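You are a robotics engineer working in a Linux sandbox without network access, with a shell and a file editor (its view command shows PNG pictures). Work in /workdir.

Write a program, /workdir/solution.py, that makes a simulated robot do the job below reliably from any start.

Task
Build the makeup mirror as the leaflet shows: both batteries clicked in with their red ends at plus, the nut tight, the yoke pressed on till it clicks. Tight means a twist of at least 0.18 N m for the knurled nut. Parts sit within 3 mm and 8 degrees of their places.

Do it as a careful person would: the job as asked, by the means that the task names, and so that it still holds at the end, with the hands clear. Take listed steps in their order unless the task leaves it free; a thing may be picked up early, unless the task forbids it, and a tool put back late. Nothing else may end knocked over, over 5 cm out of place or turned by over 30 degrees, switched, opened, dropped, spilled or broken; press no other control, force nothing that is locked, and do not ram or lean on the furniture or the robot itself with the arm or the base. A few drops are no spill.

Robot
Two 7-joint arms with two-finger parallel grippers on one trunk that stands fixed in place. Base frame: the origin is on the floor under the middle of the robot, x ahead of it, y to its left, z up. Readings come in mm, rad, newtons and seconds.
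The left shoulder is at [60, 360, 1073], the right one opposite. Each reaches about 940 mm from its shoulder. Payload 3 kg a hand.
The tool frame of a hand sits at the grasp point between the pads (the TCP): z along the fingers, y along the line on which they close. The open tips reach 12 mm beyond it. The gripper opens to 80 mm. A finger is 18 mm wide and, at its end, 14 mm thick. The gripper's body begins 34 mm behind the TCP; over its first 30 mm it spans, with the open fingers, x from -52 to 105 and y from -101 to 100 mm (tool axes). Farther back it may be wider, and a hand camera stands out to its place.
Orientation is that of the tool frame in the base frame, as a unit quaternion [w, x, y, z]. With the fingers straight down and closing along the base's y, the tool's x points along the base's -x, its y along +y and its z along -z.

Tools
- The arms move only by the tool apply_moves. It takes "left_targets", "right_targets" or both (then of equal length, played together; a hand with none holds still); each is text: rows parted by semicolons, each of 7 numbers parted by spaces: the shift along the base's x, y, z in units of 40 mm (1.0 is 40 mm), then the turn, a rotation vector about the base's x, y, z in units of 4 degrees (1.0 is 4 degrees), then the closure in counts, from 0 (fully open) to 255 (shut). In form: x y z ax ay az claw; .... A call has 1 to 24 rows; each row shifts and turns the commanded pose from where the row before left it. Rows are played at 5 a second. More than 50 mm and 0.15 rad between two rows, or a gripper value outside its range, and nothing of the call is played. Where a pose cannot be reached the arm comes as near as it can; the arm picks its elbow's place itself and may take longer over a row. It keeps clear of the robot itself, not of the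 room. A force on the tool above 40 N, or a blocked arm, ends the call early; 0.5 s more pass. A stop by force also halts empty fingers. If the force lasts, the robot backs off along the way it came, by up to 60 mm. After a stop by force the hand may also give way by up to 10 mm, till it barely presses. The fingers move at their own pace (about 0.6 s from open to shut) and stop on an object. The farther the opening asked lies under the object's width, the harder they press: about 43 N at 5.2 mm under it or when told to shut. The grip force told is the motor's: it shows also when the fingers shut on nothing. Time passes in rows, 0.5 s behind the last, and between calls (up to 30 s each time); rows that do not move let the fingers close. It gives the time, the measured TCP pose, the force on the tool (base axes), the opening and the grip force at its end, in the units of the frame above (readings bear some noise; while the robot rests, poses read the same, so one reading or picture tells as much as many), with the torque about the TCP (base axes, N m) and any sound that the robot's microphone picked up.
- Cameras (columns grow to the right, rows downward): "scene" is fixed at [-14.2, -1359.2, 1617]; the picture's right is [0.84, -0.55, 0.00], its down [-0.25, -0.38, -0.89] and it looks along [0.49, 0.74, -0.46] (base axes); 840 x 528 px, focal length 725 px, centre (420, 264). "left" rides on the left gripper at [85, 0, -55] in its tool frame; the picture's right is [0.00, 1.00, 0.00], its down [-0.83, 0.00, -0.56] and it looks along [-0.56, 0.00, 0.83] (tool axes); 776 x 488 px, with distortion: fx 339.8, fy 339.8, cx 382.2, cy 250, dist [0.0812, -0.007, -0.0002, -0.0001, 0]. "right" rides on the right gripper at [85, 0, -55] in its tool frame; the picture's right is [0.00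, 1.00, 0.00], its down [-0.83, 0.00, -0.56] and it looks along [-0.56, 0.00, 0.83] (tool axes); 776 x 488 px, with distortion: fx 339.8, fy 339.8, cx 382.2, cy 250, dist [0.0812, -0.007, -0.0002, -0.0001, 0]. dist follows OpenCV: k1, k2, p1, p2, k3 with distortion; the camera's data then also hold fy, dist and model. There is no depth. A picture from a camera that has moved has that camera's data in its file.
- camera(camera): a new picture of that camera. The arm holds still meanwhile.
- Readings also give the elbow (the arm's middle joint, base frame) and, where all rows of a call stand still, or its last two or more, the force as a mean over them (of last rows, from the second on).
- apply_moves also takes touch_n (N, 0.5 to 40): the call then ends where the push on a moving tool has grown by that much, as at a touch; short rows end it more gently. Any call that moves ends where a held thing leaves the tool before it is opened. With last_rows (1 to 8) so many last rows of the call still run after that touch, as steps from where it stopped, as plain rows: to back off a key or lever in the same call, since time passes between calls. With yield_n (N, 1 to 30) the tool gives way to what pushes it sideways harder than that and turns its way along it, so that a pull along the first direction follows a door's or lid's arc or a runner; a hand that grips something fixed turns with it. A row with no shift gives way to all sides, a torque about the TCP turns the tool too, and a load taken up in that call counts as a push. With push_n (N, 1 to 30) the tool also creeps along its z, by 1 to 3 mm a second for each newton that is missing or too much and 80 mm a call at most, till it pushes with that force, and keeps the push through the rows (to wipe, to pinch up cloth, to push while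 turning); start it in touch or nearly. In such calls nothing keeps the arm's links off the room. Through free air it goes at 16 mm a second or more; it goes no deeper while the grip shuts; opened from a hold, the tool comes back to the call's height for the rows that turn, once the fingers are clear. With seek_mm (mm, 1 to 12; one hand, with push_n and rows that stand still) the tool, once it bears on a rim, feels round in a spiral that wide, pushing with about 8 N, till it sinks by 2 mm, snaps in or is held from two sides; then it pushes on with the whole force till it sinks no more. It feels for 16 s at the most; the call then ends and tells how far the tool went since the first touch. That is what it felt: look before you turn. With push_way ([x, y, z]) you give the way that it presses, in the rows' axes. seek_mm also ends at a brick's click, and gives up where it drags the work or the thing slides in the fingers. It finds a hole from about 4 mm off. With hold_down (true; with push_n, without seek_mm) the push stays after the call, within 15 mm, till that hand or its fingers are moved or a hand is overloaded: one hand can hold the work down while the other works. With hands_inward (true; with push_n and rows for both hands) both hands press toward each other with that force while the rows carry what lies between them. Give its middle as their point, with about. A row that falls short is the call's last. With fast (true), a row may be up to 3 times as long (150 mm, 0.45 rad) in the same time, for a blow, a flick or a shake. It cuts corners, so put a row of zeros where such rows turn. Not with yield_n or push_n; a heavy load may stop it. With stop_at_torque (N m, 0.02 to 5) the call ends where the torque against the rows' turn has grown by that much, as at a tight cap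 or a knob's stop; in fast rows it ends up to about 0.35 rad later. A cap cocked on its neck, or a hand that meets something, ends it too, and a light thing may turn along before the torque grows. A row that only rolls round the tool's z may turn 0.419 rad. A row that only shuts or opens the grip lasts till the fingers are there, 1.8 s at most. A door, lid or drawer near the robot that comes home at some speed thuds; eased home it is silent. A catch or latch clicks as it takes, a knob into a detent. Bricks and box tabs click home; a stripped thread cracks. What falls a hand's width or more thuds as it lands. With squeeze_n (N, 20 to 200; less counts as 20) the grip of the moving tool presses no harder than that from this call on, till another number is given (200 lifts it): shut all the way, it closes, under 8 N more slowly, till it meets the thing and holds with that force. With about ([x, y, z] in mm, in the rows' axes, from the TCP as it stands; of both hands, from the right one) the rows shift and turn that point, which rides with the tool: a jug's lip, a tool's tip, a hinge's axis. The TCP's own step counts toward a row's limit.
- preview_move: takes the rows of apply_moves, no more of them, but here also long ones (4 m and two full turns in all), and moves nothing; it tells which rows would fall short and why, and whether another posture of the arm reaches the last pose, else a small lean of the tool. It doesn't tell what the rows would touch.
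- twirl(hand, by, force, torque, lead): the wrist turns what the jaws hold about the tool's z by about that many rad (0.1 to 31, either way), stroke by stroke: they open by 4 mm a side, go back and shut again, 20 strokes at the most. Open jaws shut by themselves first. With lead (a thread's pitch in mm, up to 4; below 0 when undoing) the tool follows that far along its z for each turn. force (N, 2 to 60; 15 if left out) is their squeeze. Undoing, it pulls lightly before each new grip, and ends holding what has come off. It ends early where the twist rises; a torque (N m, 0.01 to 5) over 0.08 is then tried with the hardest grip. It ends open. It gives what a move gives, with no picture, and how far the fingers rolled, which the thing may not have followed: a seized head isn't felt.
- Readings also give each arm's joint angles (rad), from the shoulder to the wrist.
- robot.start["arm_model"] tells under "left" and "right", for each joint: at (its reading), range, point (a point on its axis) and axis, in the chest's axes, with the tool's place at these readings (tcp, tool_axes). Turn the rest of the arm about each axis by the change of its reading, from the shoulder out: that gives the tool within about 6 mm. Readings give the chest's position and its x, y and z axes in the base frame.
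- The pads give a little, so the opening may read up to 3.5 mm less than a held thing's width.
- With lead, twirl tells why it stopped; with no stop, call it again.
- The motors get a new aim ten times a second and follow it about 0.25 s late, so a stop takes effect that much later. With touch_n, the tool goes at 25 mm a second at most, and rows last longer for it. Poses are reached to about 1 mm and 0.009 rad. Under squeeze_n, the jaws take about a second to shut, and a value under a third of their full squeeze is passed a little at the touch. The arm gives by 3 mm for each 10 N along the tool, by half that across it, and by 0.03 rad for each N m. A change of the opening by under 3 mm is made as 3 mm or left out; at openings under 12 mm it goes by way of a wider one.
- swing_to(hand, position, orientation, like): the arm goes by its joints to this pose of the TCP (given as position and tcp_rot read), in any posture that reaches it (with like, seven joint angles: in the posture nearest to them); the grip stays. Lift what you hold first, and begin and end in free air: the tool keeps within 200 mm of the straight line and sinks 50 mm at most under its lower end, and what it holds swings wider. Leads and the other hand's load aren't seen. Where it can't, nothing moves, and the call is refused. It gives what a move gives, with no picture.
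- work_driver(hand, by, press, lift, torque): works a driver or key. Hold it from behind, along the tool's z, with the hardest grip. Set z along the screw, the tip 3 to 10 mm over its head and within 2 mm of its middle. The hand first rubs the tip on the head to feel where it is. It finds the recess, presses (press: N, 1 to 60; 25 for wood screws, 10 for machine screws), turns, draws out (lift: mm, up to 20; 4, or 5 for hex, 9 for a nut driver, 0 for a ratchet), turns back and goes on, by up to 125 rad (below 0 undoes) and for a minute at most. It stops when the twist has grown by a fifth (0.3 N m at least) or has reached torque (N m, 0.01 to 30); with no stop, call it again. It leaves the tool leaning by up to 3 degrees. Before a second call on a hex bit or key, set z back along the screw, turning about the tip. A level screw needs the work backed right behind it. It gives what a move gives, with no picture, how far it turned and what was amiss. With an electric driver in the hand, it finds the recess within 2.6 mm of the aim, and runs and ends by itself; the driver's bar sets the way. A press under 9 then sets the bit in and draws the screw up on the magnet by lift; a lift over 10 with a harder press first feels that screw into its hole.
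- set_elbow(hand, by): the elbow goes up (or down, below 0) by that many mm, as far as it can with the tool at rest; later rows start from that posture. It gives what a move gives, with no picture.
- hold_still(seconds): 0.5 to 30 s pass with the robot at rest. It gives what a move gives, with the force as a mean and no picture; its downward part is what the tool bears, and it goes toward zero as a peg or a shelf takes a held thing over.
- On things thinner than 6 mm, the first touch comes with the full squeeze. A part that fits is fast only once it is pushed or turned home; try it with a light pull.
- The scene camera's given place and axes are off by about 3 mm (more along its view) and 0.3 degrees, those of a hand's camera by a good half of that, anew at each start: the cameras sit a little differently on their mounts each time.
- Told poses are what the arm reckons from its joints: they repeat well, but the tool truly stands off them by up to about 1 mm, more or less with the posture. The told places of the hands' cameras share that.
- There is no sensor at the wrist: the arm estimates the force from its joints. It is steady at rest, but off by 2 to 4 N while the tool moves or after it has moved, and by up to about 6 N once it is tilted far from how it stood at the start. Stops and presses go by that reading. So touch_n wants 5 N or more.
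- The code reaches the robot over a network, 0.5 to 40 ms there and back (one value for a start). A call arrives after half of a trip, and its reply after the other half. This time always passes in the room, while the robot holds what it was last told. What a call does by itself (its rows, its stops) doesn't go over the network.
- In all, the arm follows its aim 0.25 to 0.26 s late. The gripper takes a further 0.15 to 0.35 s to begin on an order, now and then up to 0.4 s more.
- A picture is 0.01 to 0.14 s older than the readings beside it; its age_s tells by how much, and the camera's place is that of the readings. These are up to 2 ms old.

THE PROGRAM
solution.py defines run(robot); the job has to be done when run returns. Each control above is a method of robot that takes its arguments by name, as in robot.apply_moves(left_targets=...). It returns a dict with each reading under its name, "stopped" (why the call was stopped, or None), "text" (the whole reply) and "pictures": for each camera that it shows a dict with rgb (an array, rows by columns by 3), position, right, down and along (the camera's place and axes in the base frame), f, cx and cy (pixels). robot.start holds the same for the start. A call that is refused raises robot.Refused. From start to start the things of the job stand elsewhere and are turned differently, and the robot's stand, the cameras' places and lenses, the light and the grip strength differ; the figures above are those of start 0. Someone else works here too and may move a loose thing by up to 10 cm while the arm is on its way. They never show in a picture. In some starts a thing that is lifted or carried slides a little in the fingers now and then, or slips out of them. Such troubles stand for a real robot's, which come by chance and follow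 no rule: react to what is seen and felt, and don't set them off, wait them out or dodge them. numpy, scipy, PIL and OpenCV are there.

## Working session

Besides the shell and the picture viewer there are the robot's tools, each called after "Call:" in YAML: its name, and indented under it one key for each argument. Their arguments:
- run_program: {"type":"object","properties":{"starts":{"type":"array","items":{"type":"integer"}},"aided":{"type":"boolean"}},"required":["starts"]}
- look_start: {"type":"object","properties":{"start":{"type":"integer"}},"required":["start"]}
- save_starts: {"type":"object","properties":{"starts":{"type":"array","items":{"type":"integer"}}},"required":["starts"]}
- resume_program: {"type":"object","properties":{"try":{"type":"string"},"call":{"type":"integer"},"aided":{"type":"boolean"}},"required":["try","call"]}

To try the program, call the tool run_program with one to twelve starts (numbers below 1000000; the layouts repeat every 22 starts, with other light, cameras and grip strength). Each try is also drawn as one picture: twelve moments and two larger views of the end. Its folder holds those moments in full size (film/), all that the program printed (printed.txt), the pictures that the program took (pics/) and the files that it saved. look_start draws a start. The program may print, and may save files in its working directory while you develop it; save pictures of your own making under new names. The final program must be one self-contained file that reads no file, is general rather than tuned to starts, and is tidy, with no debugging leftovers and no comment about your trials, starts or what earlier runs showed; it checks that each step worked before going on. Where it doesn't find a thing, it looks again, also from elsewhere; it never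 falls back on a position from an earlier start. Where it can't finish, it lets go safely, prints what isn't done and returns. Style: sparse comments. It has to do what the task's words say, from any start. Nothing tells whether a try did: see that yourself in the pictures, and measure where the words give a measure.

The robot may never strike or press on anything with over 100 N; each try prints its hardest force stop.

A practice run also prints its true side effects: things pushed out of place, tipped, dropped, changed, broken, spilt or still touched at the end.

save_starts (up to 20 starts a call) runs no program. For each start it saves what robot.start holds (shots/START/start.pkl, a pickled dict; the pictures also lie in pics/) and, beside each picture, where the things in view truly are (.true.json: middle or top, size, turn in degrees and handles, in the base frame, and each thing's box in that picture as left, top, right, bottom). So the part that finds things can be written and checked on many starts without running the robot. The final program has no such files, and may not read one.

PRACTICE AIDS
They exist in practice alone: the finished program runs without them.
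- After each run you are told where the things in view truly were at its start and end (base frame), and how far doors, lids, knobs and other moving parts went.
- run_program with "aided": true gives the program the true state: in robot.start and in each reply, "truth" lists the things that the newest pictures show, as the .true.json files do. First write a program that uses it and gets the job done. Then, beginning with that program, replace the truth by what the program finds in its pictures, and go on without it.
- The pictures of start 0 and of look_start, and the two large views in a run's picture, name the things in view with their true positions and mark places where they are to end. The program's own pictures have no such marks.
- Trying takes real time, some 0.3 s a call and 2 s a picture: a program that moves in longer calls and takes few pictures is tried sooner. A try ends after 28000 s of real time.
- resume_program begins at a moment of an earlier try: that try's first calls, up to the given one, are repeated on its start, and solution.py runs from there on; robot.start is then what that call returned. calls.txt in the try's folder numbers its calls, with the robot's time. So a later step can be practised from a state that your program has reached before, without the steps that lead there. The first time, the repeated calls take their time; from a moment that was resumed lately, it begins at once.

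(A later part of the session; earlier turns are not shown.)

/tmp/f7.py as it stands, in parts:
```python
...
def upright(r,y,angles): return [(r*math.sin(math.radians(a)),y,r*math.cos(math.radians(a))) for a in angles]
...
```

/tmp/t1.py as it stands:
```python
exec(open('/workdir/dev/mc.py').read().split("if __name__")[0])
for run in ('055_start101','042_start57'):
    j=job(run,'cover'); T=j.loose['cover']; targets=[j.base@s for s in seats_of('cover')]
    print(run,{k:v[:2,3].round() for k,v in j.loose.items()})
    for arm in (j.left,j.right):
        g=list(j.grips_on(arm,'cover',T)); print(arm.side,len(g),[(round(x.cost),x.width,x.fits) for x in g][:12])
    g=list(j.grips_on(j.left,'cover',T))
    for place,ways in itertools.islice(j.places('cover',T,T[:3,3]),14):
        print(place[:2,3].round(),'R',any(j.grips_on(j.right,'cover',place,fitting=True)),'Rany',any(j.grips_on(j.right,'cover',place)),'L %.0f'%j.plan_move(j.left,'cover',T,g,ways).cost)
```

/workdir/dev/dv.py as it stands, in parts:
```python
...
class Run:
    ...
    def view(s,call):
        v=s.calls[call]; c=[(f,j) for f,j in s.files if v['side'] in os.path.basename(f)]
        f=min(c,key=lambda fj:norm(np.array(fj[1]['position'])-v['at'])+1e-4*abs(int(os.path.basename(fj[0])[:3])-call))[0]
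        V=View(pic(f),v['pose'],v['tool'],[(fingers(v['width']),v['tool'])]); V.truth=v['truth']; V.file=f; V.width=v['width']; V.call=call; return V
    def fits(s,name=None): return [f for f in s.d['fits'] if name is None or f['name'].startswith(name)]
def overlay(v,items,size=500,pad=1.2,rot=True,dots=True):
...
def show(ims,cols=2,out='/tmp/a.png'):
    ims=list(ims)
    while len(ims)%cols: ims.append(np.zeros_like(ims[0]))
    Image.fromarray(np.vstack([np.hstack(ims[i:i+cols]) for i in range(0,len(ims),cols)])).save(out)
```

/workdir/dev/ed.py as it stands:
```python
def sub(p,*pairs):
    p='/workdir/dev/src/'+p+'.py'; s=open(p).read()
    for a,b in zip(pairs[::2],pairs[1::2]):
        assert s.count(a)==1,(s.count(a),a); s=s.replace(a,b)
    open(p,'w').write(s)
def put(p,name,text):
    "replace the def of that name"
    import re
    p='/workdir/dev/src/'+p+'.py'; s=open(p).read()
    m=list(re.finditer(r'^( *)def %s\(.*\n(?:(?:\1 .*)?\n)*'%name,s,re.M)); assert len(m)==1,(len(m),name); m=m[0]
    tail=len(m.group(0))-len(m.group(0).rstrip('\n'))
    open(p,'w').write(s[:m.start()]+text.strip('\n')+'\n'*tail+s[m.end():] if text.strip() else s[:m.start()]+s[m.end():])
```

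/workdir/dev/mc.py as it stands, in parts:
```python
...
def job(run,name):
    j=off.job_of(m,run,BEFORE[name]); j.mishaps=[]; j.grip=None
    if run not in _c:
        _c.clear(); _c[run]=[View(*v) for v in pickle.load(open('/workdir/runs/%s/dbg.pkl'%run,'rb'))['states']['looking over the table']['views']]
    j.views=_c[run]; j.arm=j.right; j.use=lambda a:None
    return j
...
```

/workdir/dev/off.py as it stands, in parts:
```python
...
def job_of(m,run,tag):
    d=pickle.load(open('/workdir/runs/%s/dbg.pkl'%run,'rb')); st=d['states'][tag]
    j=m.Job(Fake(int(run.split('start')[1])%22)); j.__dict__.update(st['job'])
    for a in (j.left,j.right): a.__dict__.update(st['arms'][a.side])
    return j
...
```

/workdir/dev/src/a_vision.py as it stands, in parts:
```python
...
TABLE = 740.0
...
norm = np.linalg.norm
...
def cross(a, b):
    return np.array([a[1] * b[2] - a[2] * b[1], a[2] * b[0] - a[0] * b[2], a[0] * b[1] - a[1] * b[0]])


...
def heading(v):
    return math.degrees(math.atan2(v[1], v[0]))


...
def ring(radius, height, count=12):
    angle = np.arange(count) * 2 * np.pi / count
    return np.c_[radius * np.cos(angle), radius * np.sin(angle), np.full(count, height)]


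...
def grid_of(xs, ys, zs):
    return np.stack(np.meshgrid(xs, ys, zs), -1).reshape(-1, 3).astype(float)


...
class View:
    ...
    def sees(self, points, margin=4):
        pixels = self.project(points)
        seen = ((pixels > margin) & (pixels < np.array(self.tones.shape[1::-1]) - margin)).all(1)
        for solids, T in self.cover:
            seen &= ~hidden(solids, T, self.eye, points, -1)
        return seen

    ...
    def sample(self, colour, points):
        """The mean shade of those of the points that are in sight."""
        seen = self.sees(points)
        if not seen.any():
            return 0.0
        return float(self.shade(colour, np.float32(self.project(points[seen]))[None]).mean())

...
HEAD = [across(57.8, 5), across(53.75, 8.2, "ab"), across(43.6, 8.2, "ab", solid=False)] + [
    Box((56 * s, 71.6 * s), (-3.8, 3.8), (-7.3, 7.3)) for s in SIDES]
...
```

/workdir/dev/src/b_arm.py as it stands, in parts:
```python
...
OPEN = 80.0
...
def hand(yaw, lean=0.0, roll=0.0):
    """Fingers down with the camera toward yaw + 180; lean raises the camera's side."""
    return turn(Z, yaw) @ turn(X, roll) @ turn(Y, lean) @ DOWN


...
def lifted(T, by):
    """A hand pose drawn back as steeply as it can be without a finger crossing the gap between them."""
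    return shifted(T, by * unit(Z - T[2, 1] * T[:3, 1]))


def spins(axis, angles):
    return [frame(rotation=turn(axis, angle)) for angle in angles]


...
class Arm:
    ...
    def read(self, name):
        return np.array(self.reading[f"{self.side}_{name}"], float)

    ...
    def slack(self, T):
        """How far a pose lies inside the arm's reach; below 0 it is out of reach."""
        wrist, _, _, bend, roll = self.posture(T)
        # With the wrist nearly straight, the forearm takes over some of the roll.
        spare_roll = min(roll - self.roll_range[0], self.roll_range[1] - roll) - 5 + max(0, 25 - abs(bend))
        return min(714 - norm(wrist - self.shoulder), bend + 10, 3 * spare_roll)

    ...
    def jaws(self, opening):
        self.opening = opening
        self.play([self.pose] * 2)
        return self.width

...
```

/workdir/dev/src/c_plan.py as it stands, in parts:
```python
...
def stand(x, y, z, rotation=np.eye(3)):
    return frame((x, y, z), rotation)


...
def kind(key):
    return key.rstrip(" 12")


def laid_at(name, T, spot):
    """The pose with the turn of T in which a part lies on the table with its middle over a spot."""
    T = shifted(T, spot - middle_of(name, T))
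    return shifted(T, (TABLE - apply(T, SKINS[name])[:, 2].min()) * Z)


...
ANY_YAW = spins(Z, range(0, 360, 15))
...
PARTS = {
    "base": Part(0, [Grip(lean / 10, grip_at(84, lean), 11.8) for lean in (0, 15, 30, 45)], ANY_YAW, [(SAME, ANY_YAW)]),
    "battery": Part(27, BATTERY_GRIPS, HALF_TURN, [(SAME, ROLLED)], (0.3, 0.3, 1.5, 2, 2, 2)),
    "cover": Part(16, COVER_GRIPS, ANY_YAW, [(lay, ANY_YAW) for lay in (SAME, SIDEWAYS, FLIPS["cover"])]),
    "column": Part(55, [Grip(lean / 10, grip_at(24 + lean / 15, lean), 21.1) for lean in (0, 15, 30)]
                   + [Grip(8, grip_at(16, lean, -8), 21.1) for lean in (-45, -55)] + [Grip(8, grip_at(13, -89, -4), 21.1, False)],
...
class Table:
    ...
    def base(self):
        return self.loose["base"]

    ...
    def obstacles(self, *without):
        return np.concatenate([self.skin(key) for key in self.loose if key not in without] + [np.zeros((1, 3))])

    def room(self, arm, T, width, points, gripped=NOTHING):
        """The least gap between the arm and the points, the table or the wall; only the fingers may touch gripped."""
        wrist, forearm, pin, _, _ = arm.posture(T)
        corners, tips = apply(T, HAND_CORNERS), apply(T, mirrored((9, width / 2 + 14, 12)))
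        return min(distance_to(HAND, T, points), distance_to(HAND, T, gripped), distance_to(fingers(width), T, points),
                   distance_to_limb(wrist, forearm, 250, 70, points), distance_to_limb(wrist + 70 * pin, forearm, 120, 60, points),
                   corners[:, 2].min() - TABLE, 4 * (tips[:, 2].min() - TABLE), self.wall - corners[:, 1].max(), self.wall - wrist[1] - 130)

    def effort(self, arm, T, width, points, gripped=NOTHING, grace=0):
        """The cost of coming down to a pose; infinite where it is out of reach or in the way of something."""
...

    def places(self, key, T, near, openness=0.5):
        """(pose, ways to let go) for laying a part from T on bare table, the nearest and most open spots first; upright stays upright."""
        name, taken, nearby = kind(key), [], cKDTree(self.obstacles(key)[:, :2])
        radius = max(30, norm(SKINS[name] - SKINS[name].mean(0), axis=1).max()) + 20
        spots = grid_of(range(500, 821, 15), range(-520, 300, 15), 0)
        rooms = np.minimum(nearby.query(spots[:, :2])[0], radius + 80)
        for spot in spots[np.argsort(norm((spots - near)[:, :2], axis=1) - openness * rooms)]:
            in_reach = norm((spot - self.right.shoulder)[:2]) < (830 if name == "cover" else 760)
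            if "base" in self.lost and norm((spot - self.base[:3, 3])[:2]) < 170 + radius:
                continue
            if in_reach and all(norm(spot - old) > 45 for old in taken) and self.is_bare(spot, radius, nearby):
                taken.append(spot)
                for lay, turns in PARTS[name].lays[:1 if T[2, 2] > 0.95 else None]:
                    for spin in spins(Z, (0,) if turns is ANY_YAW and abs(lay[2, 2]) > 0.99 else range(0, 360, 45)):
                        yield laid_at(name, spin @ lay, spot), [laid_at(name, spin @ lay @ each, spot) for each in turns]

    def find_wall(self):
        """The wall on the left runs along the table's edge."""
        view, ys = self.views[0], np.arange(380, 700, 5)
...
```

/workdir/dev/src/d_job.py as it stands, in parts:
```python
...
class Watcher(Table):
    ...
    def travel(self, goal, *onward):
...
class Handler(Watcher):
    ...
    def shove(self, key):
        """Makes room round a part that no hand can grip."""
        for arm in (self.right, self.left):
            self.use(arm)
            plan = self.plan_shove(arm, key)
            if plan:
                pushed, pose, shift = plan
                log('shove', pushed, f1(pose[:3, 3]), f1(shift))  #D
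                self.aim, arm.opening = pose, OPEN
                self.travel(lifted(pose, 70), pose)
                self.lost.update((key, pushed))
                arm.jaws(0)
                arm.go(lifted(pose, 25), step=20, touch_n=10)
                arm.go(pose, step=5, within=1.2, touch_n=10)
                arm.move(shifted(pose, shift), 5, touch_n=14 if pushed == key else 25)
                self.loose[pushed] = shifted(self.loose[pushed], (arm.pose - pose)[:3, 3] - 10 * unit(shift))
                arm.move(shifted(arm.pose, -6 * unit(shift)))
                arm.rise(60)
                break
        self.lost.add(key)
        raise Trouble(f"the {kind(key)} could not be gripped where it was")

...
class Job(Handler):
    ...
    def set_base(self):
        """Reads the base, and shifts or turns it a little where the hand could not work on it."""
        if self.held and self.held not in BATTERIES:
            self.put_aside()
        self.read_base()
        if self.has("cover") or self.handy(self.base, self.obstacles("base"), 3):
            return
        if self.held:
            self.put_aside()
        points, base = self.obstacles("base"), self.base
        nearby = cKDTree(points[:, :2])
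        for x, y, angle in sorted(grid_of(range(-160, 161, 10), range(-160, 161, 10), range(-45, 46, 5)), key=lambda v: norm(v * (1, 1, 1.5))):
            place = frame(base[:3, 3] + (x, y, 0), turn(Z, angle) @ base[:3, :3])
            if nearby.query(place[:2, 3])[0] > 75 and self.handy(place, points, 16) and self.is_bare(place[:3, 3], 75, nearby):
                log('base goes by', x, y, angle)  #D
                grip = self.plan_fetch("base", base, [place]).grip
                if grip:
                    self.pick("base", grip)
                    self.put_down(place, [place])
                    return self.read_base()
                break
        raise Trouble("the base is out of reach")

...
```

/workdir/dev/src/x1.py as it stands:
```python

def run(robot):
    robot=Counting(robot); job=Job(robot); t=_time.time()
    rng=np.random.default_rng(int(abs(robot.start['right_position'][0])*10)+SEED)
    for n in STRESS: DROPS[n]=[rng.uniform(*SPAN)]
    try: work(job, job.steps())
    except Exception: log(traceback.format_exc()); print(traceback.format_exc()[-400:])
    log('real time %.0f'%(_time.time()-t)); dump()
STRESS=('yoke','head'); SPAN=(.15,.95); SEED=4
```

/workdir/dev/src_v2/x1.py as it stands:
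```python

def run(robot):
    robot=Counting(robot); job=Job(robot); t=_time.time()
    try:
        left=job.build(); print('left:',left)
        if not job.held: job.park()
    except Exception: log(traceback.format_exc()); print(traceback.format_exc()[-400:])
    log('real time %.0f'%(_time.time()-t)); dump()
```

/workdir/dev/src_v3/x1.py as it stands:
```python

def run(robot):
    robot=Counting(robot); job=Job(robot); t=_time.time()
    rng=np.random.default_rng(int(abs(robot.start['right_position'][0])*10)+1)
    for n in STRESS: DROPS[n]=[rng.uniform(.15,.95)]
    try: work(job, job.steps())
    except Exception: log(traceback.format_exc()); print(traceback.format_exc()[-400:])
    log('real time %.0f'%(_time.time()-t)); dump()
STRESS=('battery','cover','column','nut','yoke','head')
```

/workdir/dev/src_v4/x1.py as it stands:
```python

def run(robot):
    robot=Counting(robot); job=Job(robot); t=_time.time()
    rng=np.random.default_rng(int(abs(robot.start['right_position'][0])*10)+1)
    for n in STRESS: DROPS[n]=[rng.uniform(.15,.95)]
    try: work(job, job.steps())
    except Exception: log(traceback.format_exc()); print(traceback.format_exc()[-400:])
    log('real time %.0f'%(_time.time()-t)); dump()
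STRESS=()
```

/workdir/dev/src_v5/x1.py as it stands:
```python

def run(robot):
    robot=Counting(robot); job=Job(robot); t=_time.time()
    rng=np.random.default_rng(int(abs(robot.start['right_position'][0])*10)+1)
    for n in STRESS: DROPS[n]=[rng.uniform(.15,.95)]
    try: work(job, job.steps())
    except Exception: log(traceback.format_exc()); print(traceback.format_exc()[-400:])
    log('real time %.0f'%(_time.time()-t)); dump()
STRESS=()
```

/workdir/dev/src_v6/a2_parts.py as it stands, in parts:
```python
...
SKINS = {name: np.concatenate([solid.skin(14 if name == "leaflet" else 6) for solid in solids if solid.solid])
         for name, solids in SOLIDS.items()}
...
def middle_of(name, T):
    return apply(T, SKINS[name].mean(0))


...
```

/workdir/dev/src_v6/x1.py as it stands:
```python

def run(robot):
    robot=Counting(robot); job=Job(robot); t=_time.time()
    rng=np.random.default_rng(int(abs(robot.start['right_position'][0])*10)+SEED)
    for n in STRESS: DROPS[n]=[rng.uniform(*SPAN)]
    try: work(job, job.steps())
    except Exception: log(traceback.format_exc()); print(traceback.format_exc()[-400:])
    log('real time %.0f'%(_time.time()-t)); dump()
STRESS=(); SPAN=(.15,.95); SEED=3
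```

```bash
cd /workdir; python3 - <<'E'
exec(open('dev/ed.py').read())
put('c_plan','is_bare','''
    def is_bare(self, spot, radius):
        """Whether a round spot lies wholly on the table."""
        edge = ring(radius, TABLE, 16) + (*spot[:2], 0)
        return all(any(view.sample("no wood", point[None]) < 0.5 for view in self.views if view.sees(point[None])[0])
                   for point in edge[edge[:, 0] < 600])
''')
put('c_plan','places','''
    def places(self, key, T, near, openness=0.5):
        """(pose, ways to let go) for laying a part from T on bare table, the nearest and most open spots first; upright stays upright."""
        name, taken = kind(key), []
        radius = max(30, norm(SKINS[name] - SKINS[name].mean(0), axis=1).max())
        spots = grid_of(range(500, 821, 15), range(-520, 300, 15), 0)
        rooms = np.minimum(cKDTree(self.obstacles(key)[:, :2]).query(spots[:, :2])[0] - radius, 100)
        order = np.argsort(norm((spots - near)[:, :2], axis=1) - openness * rooms + 2000 * (rooms < 20))
        for spot in spots[order[rooms[order] > 6]]:
            in_reach = norm((spot - self.right.shoulder)[:2]) < (830 if name == "cover" else 760)
            if "base" in self.lost and norm((spot - self.base[:3, 3])[:2]) < 190 + radius:
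                continue
            if in_reach and all(norm(spot - old) > 45 for old in taken) and self.is_bare(spot, radius + 20):
                taken.append(spot)
                for lay, turns in PARTS[name].lays[:1 if T[2, 2] > 0.95 else None]:
                    for spin in spins(Z, (0,) if turns is ANY_YAW and abs(lay[2, 2]) > 0.99 else range(0, 360, 45)):
                        yield laid_at(name, spin @ lay, spot), [laid_at(name, spin @ lay @ each, spot) for each in turns]
''')
sub('d_job','self.is_bare(place[:3, 3], 75, nearby)','self.is_bare(place[:3, 3], 75)',
'''                self.aim, arm.opening = pose, OPEN
                self.travel(lifted(pose, 70), pose)
                self.lost.update((key, pushed))
                arm.jaws(0)
''','''                self.aim, arm.opening = pose, 0
                self.travel(lifted(pose, 70), pose)
                self.lost.update((key, pushed))
''')
E
dev/mk x1; python3 /tmp/t1.py
cat > /tmp/t2.py <<'E'
exec(open('/workdir/dev/mc.py').read().split("if __name__")[0])
j=job('055_start101','head')
g=off.job_of(m,'055_start101','gave up'); T=j.loose['head']=g.loose['head']; print(T,{k:v[:2,3].round() for k,v in j.loose.items()})
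arm=j.right; key='head'
skin,points,middle=j.skin(key),j.obstacles(key),middle_of('head',T)
nearby=cKDTree(points)
for way in ring(1,0,18):
    lane = skin[(abs((skin - middle) @ np.cross(Z, way)) < 9) & (skin[:, 2] < skin[:, 2].min() + 45)]
    back=lane[np.argmin(lane @ way)]; start = middle + ((back - middle) @ way - 22) * way
    touching = [(nearby.query(skin + far * way + 5 * Z, distance_upper_bound=4)[0] < 4).sum() for far in range(0, 121, 10)]
    o=[(j.effort(arm,p,0,np.r_[points,skin]),arm.slack(p),j.room(arm,p,0,np.r_[points,skin]),yaw,lean) for yaw,lean in itertools.product(range(0,360,30),(0,22,45)) for p in [stand(*start[:2], max(back[2] + 6, TABLE + 17), hand(heading(way) + yaw, lean))]]
    print(round(heading(way)),start.round(),touching,np.round(min(o),1),np.round(max(o,key=lambda x:x[1]),1))
E
python3 /tmp/t2.py
```

```text
2056 lines
055_start101 {'leaflet': array([1016.,  106.]), 'head': array([ 841., -460.]), 'head rest': array([ 841., -460.]), 'yoke': array([ 627., -372.]), 'yoke rest': array([ 627., -372.]), 'cover': array([860.,  72.]), 'nut': array([676., 312.]), 'column': array([630., 169.]), 'battery rest': array([652.,  42.]), 'base': array([ 741., -116.])}
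left 13 [(2, 26.6, True), (2, 26.6, True), (3, 26.6, True), (3, 26.6, True), (4, 26.6, True), (4, 26.6, True), (4, 26.6, True), (5, 26.6, True), (5, 26.6, True), (6, 26.6, True), (6, 26.6, False), (6, 26.6, False)]
right 0 []
[ 815. -250.] R True Rany True L inf
[ 770. -265.] R True Rany True L inf
[ 710. -265.] R True Rany True L inf
[ 755. -310.] R True Rany True L inf
[ 725. -520.] R True Rany True L inf
[785.  35.] R True Rany True L 2
[ 635. -205.] R True Rany True L 3
[ 665. -520.] R True Rany True L inf
042_start57 {'leaflet': array([1018.,  107.]), 'head': array([ 841., -460.]), 'head rest': array([ 841., -460.]), 'yoke': array([ 627., -371.]), 'yoke rest': array([ 627., -371.]), 'cover': array([860.,  74.]), 'nut': array([678., 315.]), 'column': array([631., 170.]), 'battery rest': array([653.,  44.]), 'base': array([ 742., -106.])}
left 13 [(2, 26.6, True), (2, 26.6, True), (3, 26.6, True), (3, 26.6, True), (3, 26.6, True), (4, 26.6, True), (4, 26.6, True), (5, 26.6, True), (5, 26.6, True), (6, 26.6, True), (6, 26.6, False), (7, 26.6, False)]
right 0 []
[ 815. -250.] R True Rany True L inf
[ 770. -265.] R True Rany True L inf
[ 695. -250.] R True Rany True L 8
[ 635. -220.] R True Rany True L 2
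[ 755. -310.] R True Rany True L inf
[ 725. -520.] R True Rany True L inf
[785.  35.] R True Rany True L 2
[ 665. -520.] R True Rany True L inf
[[  -0.38   -0.     -0.92  877.21]
 [  -0.92    0.01    0.38 -318.49]
 [   0.      1.     -0.01  748.62]
 [   0.      0.      0.      1.  ]] {'leaflet': array([1016.,  106.]), 'head': array([ 877., -318.]), 'head rest': array([ 841., -460.]), 'yoke rest': array([ 627., -372.]), 'battery rest': array([652.,  42.]), 'base': array([ 767., -226.])}
0 [ 797. -318.  749.] [np.int64(2), np.int64(0), np.int64(0), np.int64(0), np.int64(0), np.int64(0), np.int64(0), np.int64(0), np.int64(0), np.int64(0), np.int64(0), np.int64(0), np.int64(0)] [   inf -115.3   -7.2    0.    45. ] [  inf  55.7 -35.5 120.   45. ]
20 [ 802. -346.  749.] [np.int64(2), np.int64(0), np.int64(0), np.int64(0), np.int64(0), np.int64(0), np.int64(0), np.int64(0), np.int64(0), np.int64(0), np.int64(0), np.int64(0), np.int64(0)] [   inf -116.5  -10.8  330.    45. ] [  inf  59.6 -38.7  90.   45. ]
40 [ 816. -370.  749.] [np.int64(2), np.int64(0), np.int64(0), np.int64(0), np.int64(0), np.int64(0), np.int64(0), np.int64(0), np.int64(0), np.int64(0), np.int64(0), np.int64(0), np.int64(0)] [   inf -130.7   -6.3  330.    45. ] [  inf  51.  -13.1 210.   22. ]
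60 [ 830. -400.  749.] [np.int64(2), np.int64(0), np.int64(0), np.int64(0), np.int64(0), np.int64(0), np.int64(0), np.int64(0), np.int64(0), np.int64(0), np.int64(0), np.int64(0), np.int64(0)] [   inf -148.1   -5.9  300.    45. ] [  inf  52.1 -38.8  60.   45. ]
80 [ 861. -411.  749.] [np.int64(2), np.int64(0), np.int64(0), np.int64(0), np.int64(0), np.int64(0), np.int64(1), np.int64(1), np.int64(6), np.int64(0), np.int64(0), np.int64(0), np.int64(0)] [   inf -178.4   -9.5  270.    45. ] [  inf  37.9 -16.9  60.   22. ]
100 [ 891. -397.  749.] [np.int64(2), np.int64(0), np.int64(0), np.int64(12), np.int64(32), np.int64(53), np.int64(82), np.int64(74), np.int64(100), np.int64(149), np.int64(139), np.int64(146), np.int64(165)] [   inf -204.8    4.2  270.    45. ] [  inf  20.7 -22.3 120.   45. ]
120 [ 917. -388.  749.] [np.int64(2), np.int64(0), np.int64(4), np.int64(34), np.int64(77), np.int64(95), np.int64(138), np.int64(209), np.int64(247), np.int64(315), np.int64(368), np.int64(409), np.int64(420)] [   inf -233.9    2.4  240.    45. ] [  inf  22.5 -15.7  60.   45. ]
140 [ 938. -370.  749.] [np.int64(2), np.int64(4), np.int64(19), np.int64(31), np.int64(90), np.int64(134), np.int64(208), np.int64(243), np.int64(329), np.int64(390), np.int64(471), np.int64(572), np.int64(655)] [   inf -252.6    2.7  210.    45. ] [  inf  -5.7 -30.2  60.   45. ]
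160 [ 952. -346.  749.] [np.int64(2), np.int64(10), np.int64(23), np.int64(48), np.int64(80), np.int64(99), np.int64(143), np.int64(228), np.int64(267), np.int64(317), np.int64(382), np.int64(417), np.int64(451)] [   inf -266.6    2.5  210.    45. ] [  inf -10.9 -43.3  30.   45. ]
180 [ 957. -318.  749.] [np.int64(2), np.int64(16), np.int64(34), np.int64(53), np.int64(71), np.int64(81), np.int64(100), np.int64(112), np.int64(165), np.int64(170), np.int64(179), np.int64(183), np.int64(181)] [  inf -274.    7.  180.   45.] [  inf -14.2 -27.8   0.   45. ]
-160 [ 952. -291.  749.] [np.int64(2), np.int64(20), np.int64(46), np.int64(62), np.int64(86), np.int64(113), np.int64(134), np.int64(141), np.int64(155), np.int64(152), np.int64(133), np.int64(132), np.int64(108)] [   inf -266.1    2.5  150.    45. ] [  inf -14.1 -32.7 330.   45. ]
-140 [ 938. -267.  749.] [np.int64(2), np.int64(21), np.int64(58), np.int64(82), np.int64(115), np.int64(172), np.int64(213), np.int64(256), np.int64(298), np.int64(332), np.int64(338), np.int64(333), np.int64(339)] [   inf -258.8    4.   150.    45. ] [  inf  -2.9 -50.7 330.   45. ]
-120 [ 924. -237.  749.] [np.int64(2), np.int64(20), np.int64(58), np.int64(89), np.int64(137), np.int64(184), np.int64(247), np.int64(313), np.int64(380), np.int64(437), np.int64(521), np.int64(556), np.int64(586)] [   inf -247.5    3.2  120.    45. ] [  inf  -3.9 -32.2 330.   45. ]
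-100 [ 893. -226.  749.] [np.int64(2), np.int64(14), np.int64(48), np.int64(76), np.int64(115), np.int64(160), np.int64(218), np.int64(277), np.int64(333), np.int64(408), np.int64(468), np.int64(516), np.int64(555)] [   inf -217.7    8.2  120.    45. ] [  inf  15.2 -40.5 300.   45. ]
-80 [ 863. -240.  749.] [np.int64(2), np.int64(4), np.int64(18), np.int64(46), np.int64(69), np.int64(89), np.int64(129), np.int64(141), np.int64(171), np.int64(196), np.int64(215), np.int64(253), np.int64(274)] [   inf -188.7    6.3   90.    45. ] [  inf  34.  -30.2 240.   22. ]
-60 [ 837. -249.  749.] [np.int64(2), np.int64(2), np.int64(2), np.int64(2), np.int64(2), np.int64(2), np.int64(2), np.int64(2), np.int64(2), np.int64(4), np.int64(4), np.int64(4), np.int64(4)] [   inf -160.3   -4.7   60.    45. ] [  inf  48.4 -35.2 300.   45. ]
-40 [ 816. -267.  749.] [np.int64(2), np.int64(0), np.int64(0), np.int64(0), np.int64(0), np.int64(0), np.int64(0), np.int64(0), np.int64(0), np.int64(0), np.int64(0), np.int64(0), np.int64(0)] [   inf -134.7   -6.8   60.    45. ] [  inf  43.8 -29.  300.   22. ]
-20 [ 802. -291.  749.] [np.int64(2), np.int64(0), np.int64(0), np.int64(0), np.int64(0), np.int64(0), np.int64(0), np.int64(0), np.int64(0), np.int64(0), np.int64(0), np.int64(0), np.int64(0)] [   inf -121.9   -8.4   30.    45. ] [  inf  57.2 -14.2 270.   45. ]
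```

```bash
cd /workdir; cat dev/slips.py; python3 dev/slips.py | tail -50 | cut -c1-150
```

```text
import glob,re,sys
for f in sorted(glob.glob('/workdir/runs/%s*/log.txt'%(sys.argv[1] if len(sys.argv)>1 else '0'))):
    L=open(f).read().split('\n'); grip=None
    for i,l in enumerate(L):
        if ' mv ' not in l: 
            if 'TROUBLE' in l and 'slipped out' in l or 'slid in the' in l: print(f.split('/')[-2],l[:90])
            continue
        t=int(re.search(r' t(\d+)',l)[1]); 
        if 'left the tool' in l or ('passed its limit' in l and 'touch_n' not in l):
            # find the rise after the last grip
            j=i
            while j>0 and not ('touch_n=10' in L[j-2] and ' mv ' in L[j-1] and re.search(r't\d+ 2 \(',L[j-1])): j-=1
            t0=int(re.search(r' t(\d+)',L[j-1])[1]) if j else -1
            z0=float(re.search(r'\(\S+ \S+ (\S+)\)',L[j-1])[1]) if j else 0; p=re.search(r'\((\S+) (\S+) (\S+)\)',l); p0=re.search(r'\((\S+) (\S+) (\S+)\)',L[j-1]) if j else p
            tr=next((x for x in L[i:i+3] if 'TROUBLE' in x),'')
            print(f.split('/')[-2],tr.split('TROUBLE')[-1].split(' stopped')[0],'dt',t-t0,'dz %.0f'%(float(p[3])-z0),'dxy %.0f'%(((float(p[1])-float(p0[1]))**2+(float(p[2])-float(p0[2]))**2)**.5),re.search(r'row \d+',l)[0],'LIMIT' if 'limit' in l else '')
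032_start1  the nut dt 2 dz 26 dxy 0 row 5 
032_start16  the first battery dt 3 dz 27 dxy 57 row 7 
032_start16  the yoke dt 1 dz 25 dxy 0 row 5 
033_start2  the second battery dt 6 dz 54 dxy 301 row 19 
033_start2  the column dt 4 dz 104 dxy 74 row 6 
033_start4  the first battery dt 4 dz 83 dxy 248 row 11 
033_start4  the second battery dt 7 dz 105 dxy 281 row 20 
034_start21  the yoke dt 3 dz 52 dxy 18 row 3 
034_start6  the column dt 5 dz 42 dxy 225 row 10 
036_start10  the column dt 4 dz 90 dxy 14 row 6 
036_start4  the second battery dt 4 dz 28 dxy 165 row 8 
036_start4  the cover dt 2 dz 24 dxy 0 row 5 
036_start4  the nut dt 4 dz 21 dxy 109 row 5 
038_start41  the first battery dt 1 dz 25 dxy 0 row 5 
038_start42  the mirror head dt 1 dz 25 dxy 1 row 5 
038_start42  the mirror head dt 2 dz 25 dxy 1 row 5 
038_start42  the mirror head dt 4 dz 29 dxy 6 row 3 
040_start32  the first battery dt 3 dz 28 dxy 95 row 7 
040_start32  the cover dt 1 dz 24 dxy 0 row 5 
042_start48  the cover the cover slid in the fingers dt 2 dz 25 dxy 0 row 1 
042_start48 [94] TROUBLE the cover the cover slid in the fingers
042_start50  the second battery dt 6 dz 130 dxy 310 row 18 
042_start53  the first battery dt 10 dz 131 dxy 165 row 9 
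042_start53  the nut dt 1 dz 25 dxy 1 row 5 
042_start59  the first battery dt 1 dz 24 dxy 0 row 5 
042_start59  the first battery dt 4 dz 126 dxy 119 row 7 
044_start69  dt 19 dz 34 dxy 209 row 1 LIMIT
044_start76  dt 23 dz 35 dxy 303 row 1 LIMIT
044_start76  the nut dt 5 dz 20 dxy 97 row 5 
049_start73  the first battery dt 11 dz 30 dxy 228 row 1 
053_start73  the second battery dt 2 dz 25 dxy 0 row 5 
053_start76  the second battery dt 5 dz 28 dxy 83 row 12 
053_start78  the second battery dt 36 dz 60 dxy 95 row 20 LIMIT
053_start78  the second battery dt 64 dz 60 dxy 91 row 1 LIMIT
054_start67  the second battery dt 9 dz 98 dxy 189 row 8 
054_start67  the cover dt 1 dz 25 dxy 0 row 5 
054_start73  the first battery dt 4 dz 57 dxy 142 row 11 
054_start73  the nut dt 4 dz 36 dxy 172 row 8 
054_start78  the cover dt 1 dz 25 dxy 1 row 5 
054_start78  the nut dt 4 dz 37 dxy 210 row 9 
054_start78  the nut dt 7 dz 29 dxy 23 row 21 
054_start87  the cover dt 4 dz 51 dxy 150 row 7 
054_start87  the nut dt 3 dz 36 dxy 151 row 7 
054_start88  the mirror head dt 3 dz 75 dxy 0 row 4 
054_start94  the cover dt 2 dz 25 dxy 1 row 5 
054_start94  the cover dt 7 dz 69 dxy 118 row 16 
055_start101  the mirror head dt 423 dz 61 dxy 323 row 24 LIMIT
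055_start101  the mirror head dt 435 dz 48 dxy 338 row 11 LIMIT
055_start102  the cover dt 9 dz 136 dxy 215 row 2 
055_start102  the mirror head dt 3 dz 81 dxy 2 row 5 
```

```bash
cd /workdir; python3 - <<'E'
exec(open('dev/dv.py').read())
r=Run('055_start101')
f=[f for f in r.fits('head') if f['call'] in (534,576,617)]
show([overlay(r.view(x['call']),[(HEAD,x['T'])],500,1.3,True,False) for x in f],3)
E
```

```text
(no output)
```

View /tmp/a.png

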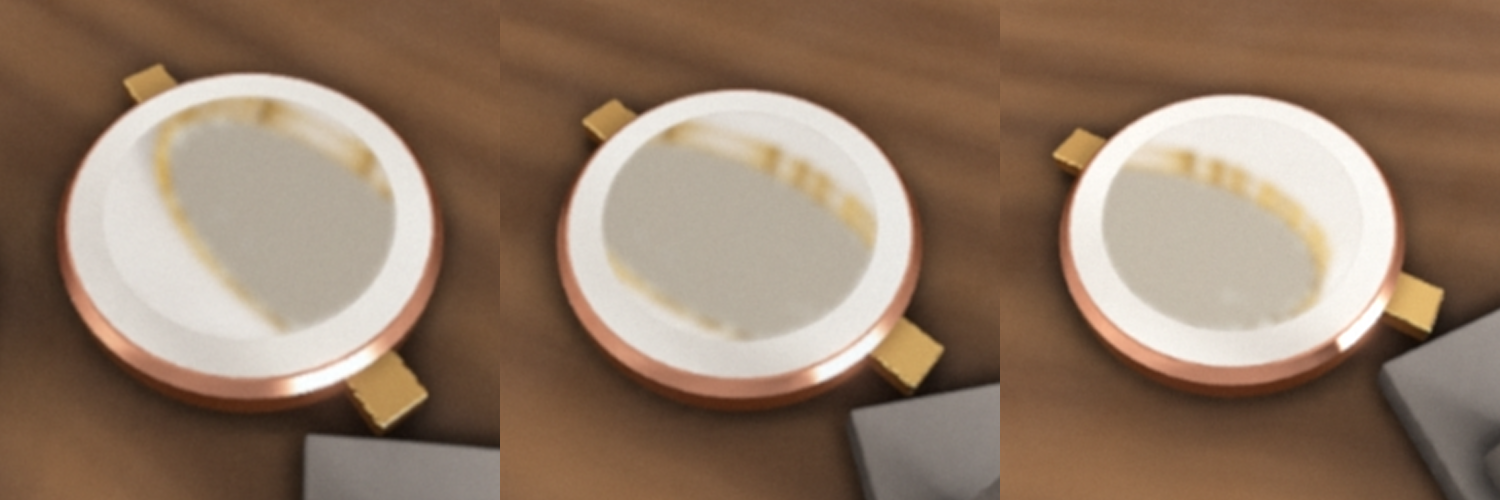

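```bash
cd /workdir; sed -i "s/^STRESS=.*/STRESS=('battery','nut','column','cover'); SPAN=(.3,.98); SEED=5/" dev/src/x1.py; dev/mk x1
```

```text
2056 lines
```

Call:
run_program:
  starts: [123,103,104,105,106,107,108,109,110,111]
  aided: true

```text
start 123: the program ran to its end; ended at 636 s after 495 calls; force stops 0; side effects: none; picture: runs/056_start123/film.png
truly, at the start (base frame, mm): mirror base middle [781.0, -97.0, 794.0], turned -90.0 degrees; battery cover middle [860.0, 74.0, 759.0], turned 101.0 degrees; column middle [631.0, 170.0, 752.0], turned -17.0 degrees; mirror head middle [842.0, -460.0, 813.0], turned -58.0 degrees; battery middle [633.0, 33.0, 755.0], turned -62.0 degrees; battery middle [672.0, 53.0, 755.0], turned 118.0 degrees; knurled nut middle [678.0, 314.0, 746.0], turned -11.0 degrees; yoke middle [627.0, -371.0, 797.0], turned -58.0 degrees; battery rest middle [653.0, 43.0, 746.0], turned -62.0 degrees; yoke rest middle [627.0, -371.0, 752.0], turned -58.0 degrees
truly, at the end (base frame, mm): mirror base middle [742.0, -116.0, 794.0], turned -124.0 degrees; battery cover middle [743.0, -117.0, 775.0], turned 36.0 degrees; column middle [742.0, -116.0, 807.0], turned -63.0 degrees; mirror head middle [743.0, -116.0, 919.0], turned -124.0 degrees; knurled nut middle [742.0, -116.0, 826.0], turned -83.0 degrees; yoke middle [742.0, -116.0, 880.0], turned -124.0 degrees; yoke rest middle [627.0, -370.0, 752.0], turned -65.0 degrees
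the first battery: dropped on purpose
the cover: dropped on purpose
the column: dropped on purpose
the nut: dropped on purpose
The mirror is built.

start 103: the program ran to its end; ended at 577 s after 429 calls; force stops 0; side effects: none; picture: runs/056_start103/film.png
truly, at the start (base frame, mm): mirror base middle [641.0, -152.0, 794.0], turned -47.0 degrees; battery cover middle [662.0, 231.0, 759.0], turned -174.0 degrees; column middle [655.0, 125.0, 752.0], turned 28.0 degrees; mirror head middle [775.0, -482.0, 813.0], turned -65.0 degrees; battery middle [530.0, 31.0, 755.0], turned -79.0 degrees; battery middle [573.0, 39.0, 755.0], turned 101.0 degrees; knurled nut middle [535.0, 230.0, 746.0], turned 130.0 degrees; yoke middle [609.0, -336.0, 797.0], turned -109.0 degrees; yoke rest middle [609.0, -336.0, 752.0], turned -109.0 degrees; battery rest middle [552.0, 35.0, 746.0], turned -79.0 degrees
truly, at the end (base frame, mm): mirror base middle [631.0, -121.0, 794.0], turned -63.0 degrees; battery cover middle [631.0, -121.0, 775.0], turned 124.0 degrees; column middle [631.0, -121.0, 807.0], turned 9.0 degrees; mirror head middle [632.0, -122.0, 919.0], turned -63.0 degrees; battery middle [655.0, -109.0, 767.0], turned -64.0 degrees; battery middle [607.0, -134.0, 767.0], turned -62.0 degrees; knurled nut middle [631.0, -121.0, 826.0], turned 96.0 degrees; yoke middle [631.0, -121.0, 880.0], turned -63.0 degrees; yoke rest middle [609.0, -336.0, 752.0], turned -114.0 degrees
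the first battery: dropped on purpose
the cover: dropped on purpose
the column: dropped on purpose
the nut: dropped on purpose
The mirror is built.

start 104: the program ran to its end; ended at 900 s after 736 calls; force stops 1, the hardest at 40 N; side effects: none; picture: runs/056_start104/film.png
truly, at the start (base frame, mm): mirror base middle [803.0, -191.0, 794.0], turned -25.0 degrees; battery cover middle [805.0, 113.0, 759.0], turned 173.0 degrees; column middle [594.0, -128.0, 752.0], turned 48.0 degrees; mirror head middle [883.0, -429.0, 813.0], turned -120.0 degrees; battery middle [648.0, 1.0, 755.0], turned -81.0 degrees; battery middle [692.0, 8.0, 755.0], turned 99.0 degrees; knurled nut middle [693.0, 162.0, 746.0], turned 55.0 degrees; yoke middle [696.0, -511.0, 797.0], turned -107.0 degrees; yoke rest middle [696.0, -511.0, 752.0], turned -107.0 degrees; battery rest middle [670.0, 5.0, 746.0], turned -81.0 degrees
truly, at the end (base frame, mm): mirror base middle [793.0, -190.0, 794.0], turned -38.0 degrees; battery cover middle [792.0, -190.0, 775.0], turned -132.0 degrees; column middle [793.0, -190.0, 807.0], turned -19.0 degrees; mirror head middle [793.0, -190.0, 919.0], turned 144.0 degrees; battery middle [776.0, -212.0, 767.0], turned -37.0 degrees; battery middle [809.0, -169.0, 767.0], turned -38.0 degrees; knurled nut middle [793.0, -190.0, 826.0], turned -22.0 degrees; yoke middle [793.0, -190.0, 880.0], turned -36.0 degrees; yoke rest middle [696.0, -511.0, 752.0], turned -114.0 degrees
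the first battery: dropped on purpose
the cover: dropped on purpose
the cover: stopped in row 5 (right hand): the force on the tool changed by as muc
the cover: the cover is not where it was
the cover: the cover is not where it was
the cover: the cover is not where it was
the cover: stopped in row 11 (right hand): the held thing left the tool; the comm
the column: dropped on purpose
the nut: dropped on purpose
The mirror is built.

start 105: the program ran to its end; ended at 638 s after 495 calls; force stops 0; side effects: none; picture: runs/056_start105/film.png
truly, at the start (base frame, mm): mirror base middle [808.0, -117.0, 794.0], turned -160.0 degrees; battery cover middle [803.0, 77.0, 759.0], turned 129.0 degrees; column middle [684.0, 318.0, 752.0], turned 145.0 degrees; mirror head middle [894.0, -333.0, 813.0], turned -116.0 degrees; battery middle [611.0, 38.0, 755.0], turned -67.0 degrees; battery middle [652.0, 55.0, 755.0], turned 113.0 degrees; knurled nut middle [736.0, 288.0, 746.0], turned 11.0 degrees; yoke middle [615.0, -342.0, 797.0], turned -104.0 degrees; battery rest middle [631.0, 47.0, 746.0], turned -67.0 degrees; yoke rest middle [615.0, -342.0, 752.0], turned -104.0 degrees
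truly, at the end (base frame, mm): mirror base middle [790.0, -115.0, 794.0], turned 173.0 degrees; battery cover middle [791.0, -115.0, 775.0], turned 25.0 degrees; column middle [790.0, -115.0, 807.0], turned 26.0 degrees; mirror head middle [791.0, -115.0, 919.0], turned 171.0 degrees; knurled nut middle [790.0, -115.0, 826.0], turned -113.0 degrees; yoke middle [790.0, -115.0, 880.0], turned -8.0 degrees; yoke rest middle [615.0, -343.0, 752.0], turned -99.0 degrees
the first battery: dropped on purpose
the cover: dropped on purpose
the column: dropped on purpose
the nut: dropped on purpose
The mirror is built.

start 106: the program ran to its end; ended at 602 s after 436 calls; force stops 0; side effects: none; picture: runs/056_start106/film.png
truly, at the start (base frame, mm): mirror base middle [716.0, -262.0, 794.0], turned -121.0 degrees; battery cover middle [728.0, 106.0, 759.0], turned 170.0 degrees; column middle [622.0, 82.0, 752.0], turned 12.0 degrees; mirror head middle [841.0, -520.0, 813.0], turned -79.0 degrees; battery middle [679.0, -38.0, 755.0], turned -126.0 degrees; battery middle [715.0, -64.0, 755.0], turned 54.0 degrees; knurled nut middle [621.0, 222.0, 746.0], turned 83.0 degrees; yoke middle [668.0, -481.0, 797.0], turned -88.0 degrees; battery rest middle [697.0, -51.0, 746.0], turned -126.0 degrees; yoke rest middle [668.0, -481.0, 752.0], turned -88.0 degrees
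truly, at the end (base frame, mm): mirror base middle [717.0, -261.0, 794.0], turned -126.0 degrees; battery cover middle [717.0, -260.0, 775.0], turned -151.0 degrees; column middle [717.0, -261.0, 807.0], turned 8.0 degrees; mirror head middle [717.0, -262.0, 919.0], turned -124.0 degrees; battery middle [739.0, -277.0, 767.0], turned -126.0 degrees; battery middle [695.0, -245.0, 767.0], turned -125.0 degrees; knurled nut middle [717.0, -261.0, 826.0], turned -25.0 degrees; yoke middle [717.0, -261.0, 880.0], turned -124.0 degrees; yoke rest middle [667.0, -482.0, 752.0], turned -94.0 degrees
the first battery: dropped on purpose
the cover: dropped on purpose
the column: dropped on purpose
the nut: dropped on purpose
the nut: the nut is not where it was
The mirror is built.

start 107: the program ran to its end; ended at 677 s after 515 calls; force stops 1, the hardest at 40 N; side effects: none; picture: runs/056_start107/film.png
truly, at the start (base frame, mm): mirror base middle [777.0, -179.0, 794.0], turned -93.0 degrees; battery cover middle [776.0, 5.0, 759.0], turned -39.0 degrees; column middle [749.0, 159.0, 752.0], turned -171.0 degrees; mirror head middle [775.0, -379.0, 813.0], turned -102.0 degrees; battery middle [590.0, 42.0, 755.0], turned -63.0 degrees; battery middle [629.0, 62.0, 755.0], turned 117.0 degrees; knurled nut middle [670.0, 221.0, 746.0], turned -30.0 degrees; yoke middle [573.0, -418.0, 797.0], turned -90.0 degrees; battery rest middle [609.0, 52.0, 746.0], turned -63.0 degrees; yoke rest middle [573.0, -418.0, 752.0], turned -90.0 degrees
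truly, at the end (base frame, mm): mirror base middle [755.0, -191.0, 794.0], turned -107.0 degrees; battery cover middle [755.0, -191.0, 775.0], turned -29.0 degrees; column middle [755.0, -191.0, 807.0], turned -125.0 degrees; mirror head middle [755.0, -191.0, 919.0], turned -107.0 degrees; battery middle [781.0, -199.0, 767.0], turned -108.0 degrees; battery middle [729.0, -183.0, 767.0], turned -106.0 degrees; knurled nut middle [755.0, -191.0, 826.0], turned -142.0 degrees; yoke middle [755.0, -191.0, 880.0], turned -107.0 degrees; yoke rest middle [572.0, -418.0, 752.0], turned -92.0 degrees
the first battery: dropped on purpose
the cover: dropped on purpose
the column: dropped on purpose
the nut: dropped on purpose
The mirror is built.

start 108: the program ran to its end; ended at 954 s after 555 calls; force stops 0; side effects: lm cell on the floor; picture: runs/056_start108/film.png
truly, at the start (base frame, mm): mirror base middle [704.0, -151.0, 794.0], turned -80.0 degrees; battery cover middle [631.0, 263.0, 759.0], turned -31.0 degrees; column middle [730.0, 2.0, 752.0], turned -144.0 degrees; mirror head middle [816.0, -497.0, 813.0], turned -88.0 degrees; battery middle [608.0, 49.0, 755.0], turned -112.0 degrees; battery middle [649.0, 32.0, 755.0], turned 68.0 degrees; knurled nut middle [779.0, 102.0, 746.0], turned -126.0 degrees; yoke middle [651.0, -500.0, 797.0], turned -59.0 degrees; yoke rest middle [651.0, -500.0, 752.0], turned -59.0 degrees; mirror rest middle [816.0, -497.0, 779.0], turned -88.0 degrees; battery rest middle [628.0, 41.0, 746.0], turned -112.0 degrees
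truly, at the end (base frame, mm): mirror base middle [704.0, -151.0, 794.0], turned -80.0 degrees; battery cover middle [631.0, 263.0, 759.0], turned -31.0 degrees; column middle [730.0, 2.0, 752.0], turned -144.0 degrees; mirror head middle [816.0, -497.0, 813.0], turned -88.0 degrees; battery middle [326.0, -90.0, 7.0], turned -149.0 degrees; battery middle [649.0, 32.0, 755.0], turned 68.0 degrees; knurled nut middle [779.0, 102.0, 746.0], turned -126.0 degrees; yoke middle [651.0, -500.0, 797.0], turned -59.0 degrees; yoke rest middle [651.0, -500.0, 752.0], turned -59.0 degrees
the first battery: dropped on purpose
the first battery: the battery was not found
the first battery: the battery was not found
the first battery: the battery was not found
the first battery: the battery was not found
the first battery: the battery was not found
the first battery: the battery is not where it was
the first battery: the battery was not found
the first battery: the battery was not found
the first battery: the battery was not found
Not done: the first battery, the second battery, the cover, the column, the nut, tightening the nut, reading the blade, the yoke, the mirror head, putting the head's rest back

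start 109: the program ran to its end; ended at 753 s after 616 calls; force stops 0; side effects: none; picture: runs/056_start109/film.png
truly, at the start (base frame, mm): mirror base middle [733.0, -159.0, 794.0], turned 57.0 degrees; battery cover middle [718.0, 243.0, 759.0], turned 43.0 degrees; column middle [535.0, 231.0, 752.0], turned 47.0 degrees; mirror head middle [750.0, -467.0, 813.0], turned -80.0 degrees; battery middle [671.0, 82.0, 755.0], turned -105.0 degrees; battery middle [714.0, 70.0, 755.0], turned 75.0 degrees; knurled nut middle [546.0, 159.0, 746.0], turned -25.0 degrees; yoke middle [618.0, -383.0, 797.0], turned -73.0 degrees; yoke rest middle [618.0, -383.0, 752.0], turned -73.0 degrees; battery rest middle [693.0, 76.0, 746.0], turned -105.0 degrees; mirror rest middle [750.0, -467.0, 779.0], turned -80.0 degrees
truly, at the end (base frame, mm): mirror base middle [723.0, -149.0, 794.0], turned 61.0 degrees; battery cover middle [722.0, -149.0, 775.0], turned 21.0 degrees; column middle [723.0, -149.0, 807.0], turned 22.0 degrees; mirror head middle [723.0, -150.0, 919.0], turned -120.0 degrees; knurled nut middle [723.0, -149.0, 826.0], turned -61.0 degrees; yoke middle [723.0, -149.0, 880.0], turned -119.0 degrees; yoke rest middle [618.0, -384.0, 752.0], turned -78.0 degrees; mirror rest middle [750.0, -467.0, 779.0], turned -80.0 degrees
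the first battery: dropped on purpose
the cover: dropped on purpose
the column: dropped on purpose
the nut: dropped on purpose
the nut: the nut is not on the base
the nut: the nut is upside down
the yoke: stopped in row 5 (right hand): the held thing left the tool; the comma
The mirror is built.

start 110: the program ran to its end; ended at 748 s after 577 calls; force stops 1, the hardest at 40 N; side effects: none; picture: runs/056_start110/film.png
truly, at the start (base frame, mm): mirror base middle [769.0, -129.0, 794.0], turned 3.0 degrees; battery cover middle [863.0, 87.0, 759.0], turned 119.0 degrees; column middle [647.0, -167.0, 752.0], turned -60.0 degrees; mirror head middle [913.0, -521.0, 813.0], turned -76.0 degrees; battery middle [648.0, 5.0, 755.0], turned -93.0 degrees; battery middle [692.0, 3.0, 755.0], turned 87.0 degrees; knurled nut middle [702.0, 102.0, 746.0], turned 33.0 degrees; yoke middle [637.0, -433.0, 797.0], turned -58.0 degrees; yoke rest middle [637.0, -433.0, 752.0], turned -58.0 degrees; battery rest middle [670.0, 4.0, 746.0], turned -93.0 degrees
truly, at the end (base frame, mm): mirror base middle [767.0, -129.0, 794.0], turned -15.0 degrees; battery cover middle [766.0, -129.0, 775.0], turned 147.0 degrees; column middle [767.0, -129.0, 807.0], turned 11.0 degrees; mirror head middle [767.0, -129.0, 919.0], turned -14.0 degrees; battery middle [774.0, -103.0, 767.0], turned -16.0 degrees; knurled nut middle [767.0, -129.0, 826.0], turned -143.0 degrees; yoke middle [767.0, -129.0, 880.0], turned 166.0 degrees; yoke rest middle [637.0, -433.0, 752.0], turned -63.0 degrees
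the first battery: dropped on purpose
the cover: dropped on purpose
the column: dropped on purpose
the nut: dropped on purpose
the nut: the nut is upside down
The mirror is built.

start 111: the program ran to its end; ended at 610 s after 441 calls; force stops 0; side effects: none; picture: runs/056_start111/film.png
truly, at the start (base frame, mm): mirror base middle [669.0, -235.0, 794.0], turned -49.0 degrees; battery cover middle [739.0, -45.0, 759.0], turned 89.0 degrees; column middle [512.0, -134.0, 752.0], turned 14.0 degrees; mirror head middle [798.0, -518.0, 813.0], turned -57.0 degrees; battery middle [575.0, -55.0, 755.0], turned -98.0 degrees; battery middle [619.0, -61.0, 755.0], turned 82.0 degrees; knurled nut middle [547.0, 40.0, 746.0], turned -175.0 degrees; yoke middle [644.0, -562.0, 797.0], turned -73.0 degrees; battery rest middle [597.0, -58.0, 746.0], turned -98.0 degrees; mirror rest middle [798.0, -518.0, 779.0], turned -57.0 degrees; yoke rest middle [644.0, -562.0, 752.0], turned -73.0 degrees
truly, at the end (base frame, mm): mirror base middle [670.0, -233.0, 794.0], turned -69.0 degrees; battery cover middle [670.0, -232.0, 775.0], turned -65.0 degrees; column middle [670.0, -233.0, 807.0], turned -53.0 degrees; mirror head middle [670.0, -234.0, 919.0], turned -68.0 degrees; battery middle [695.0, -223.0, 767.0], turned -69.0 degrees; battery middle [644.0, -243.0, 767.0], turned -68.0 degrees; knurled nut middle [670.0, -233.0, 826.0], turned 146.0 degrees; yoke middle [670.0, -233.0, 880.0], turned -68.0 degrees; yoke rest middle [644.0, -562.0, 752.0], turned -78.0 degrees
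the first battery: dropped on purpose
the cover: dropped on purpose
the column: dropped on purpose
the nut: dropped on purpose
The mirror is built.
```

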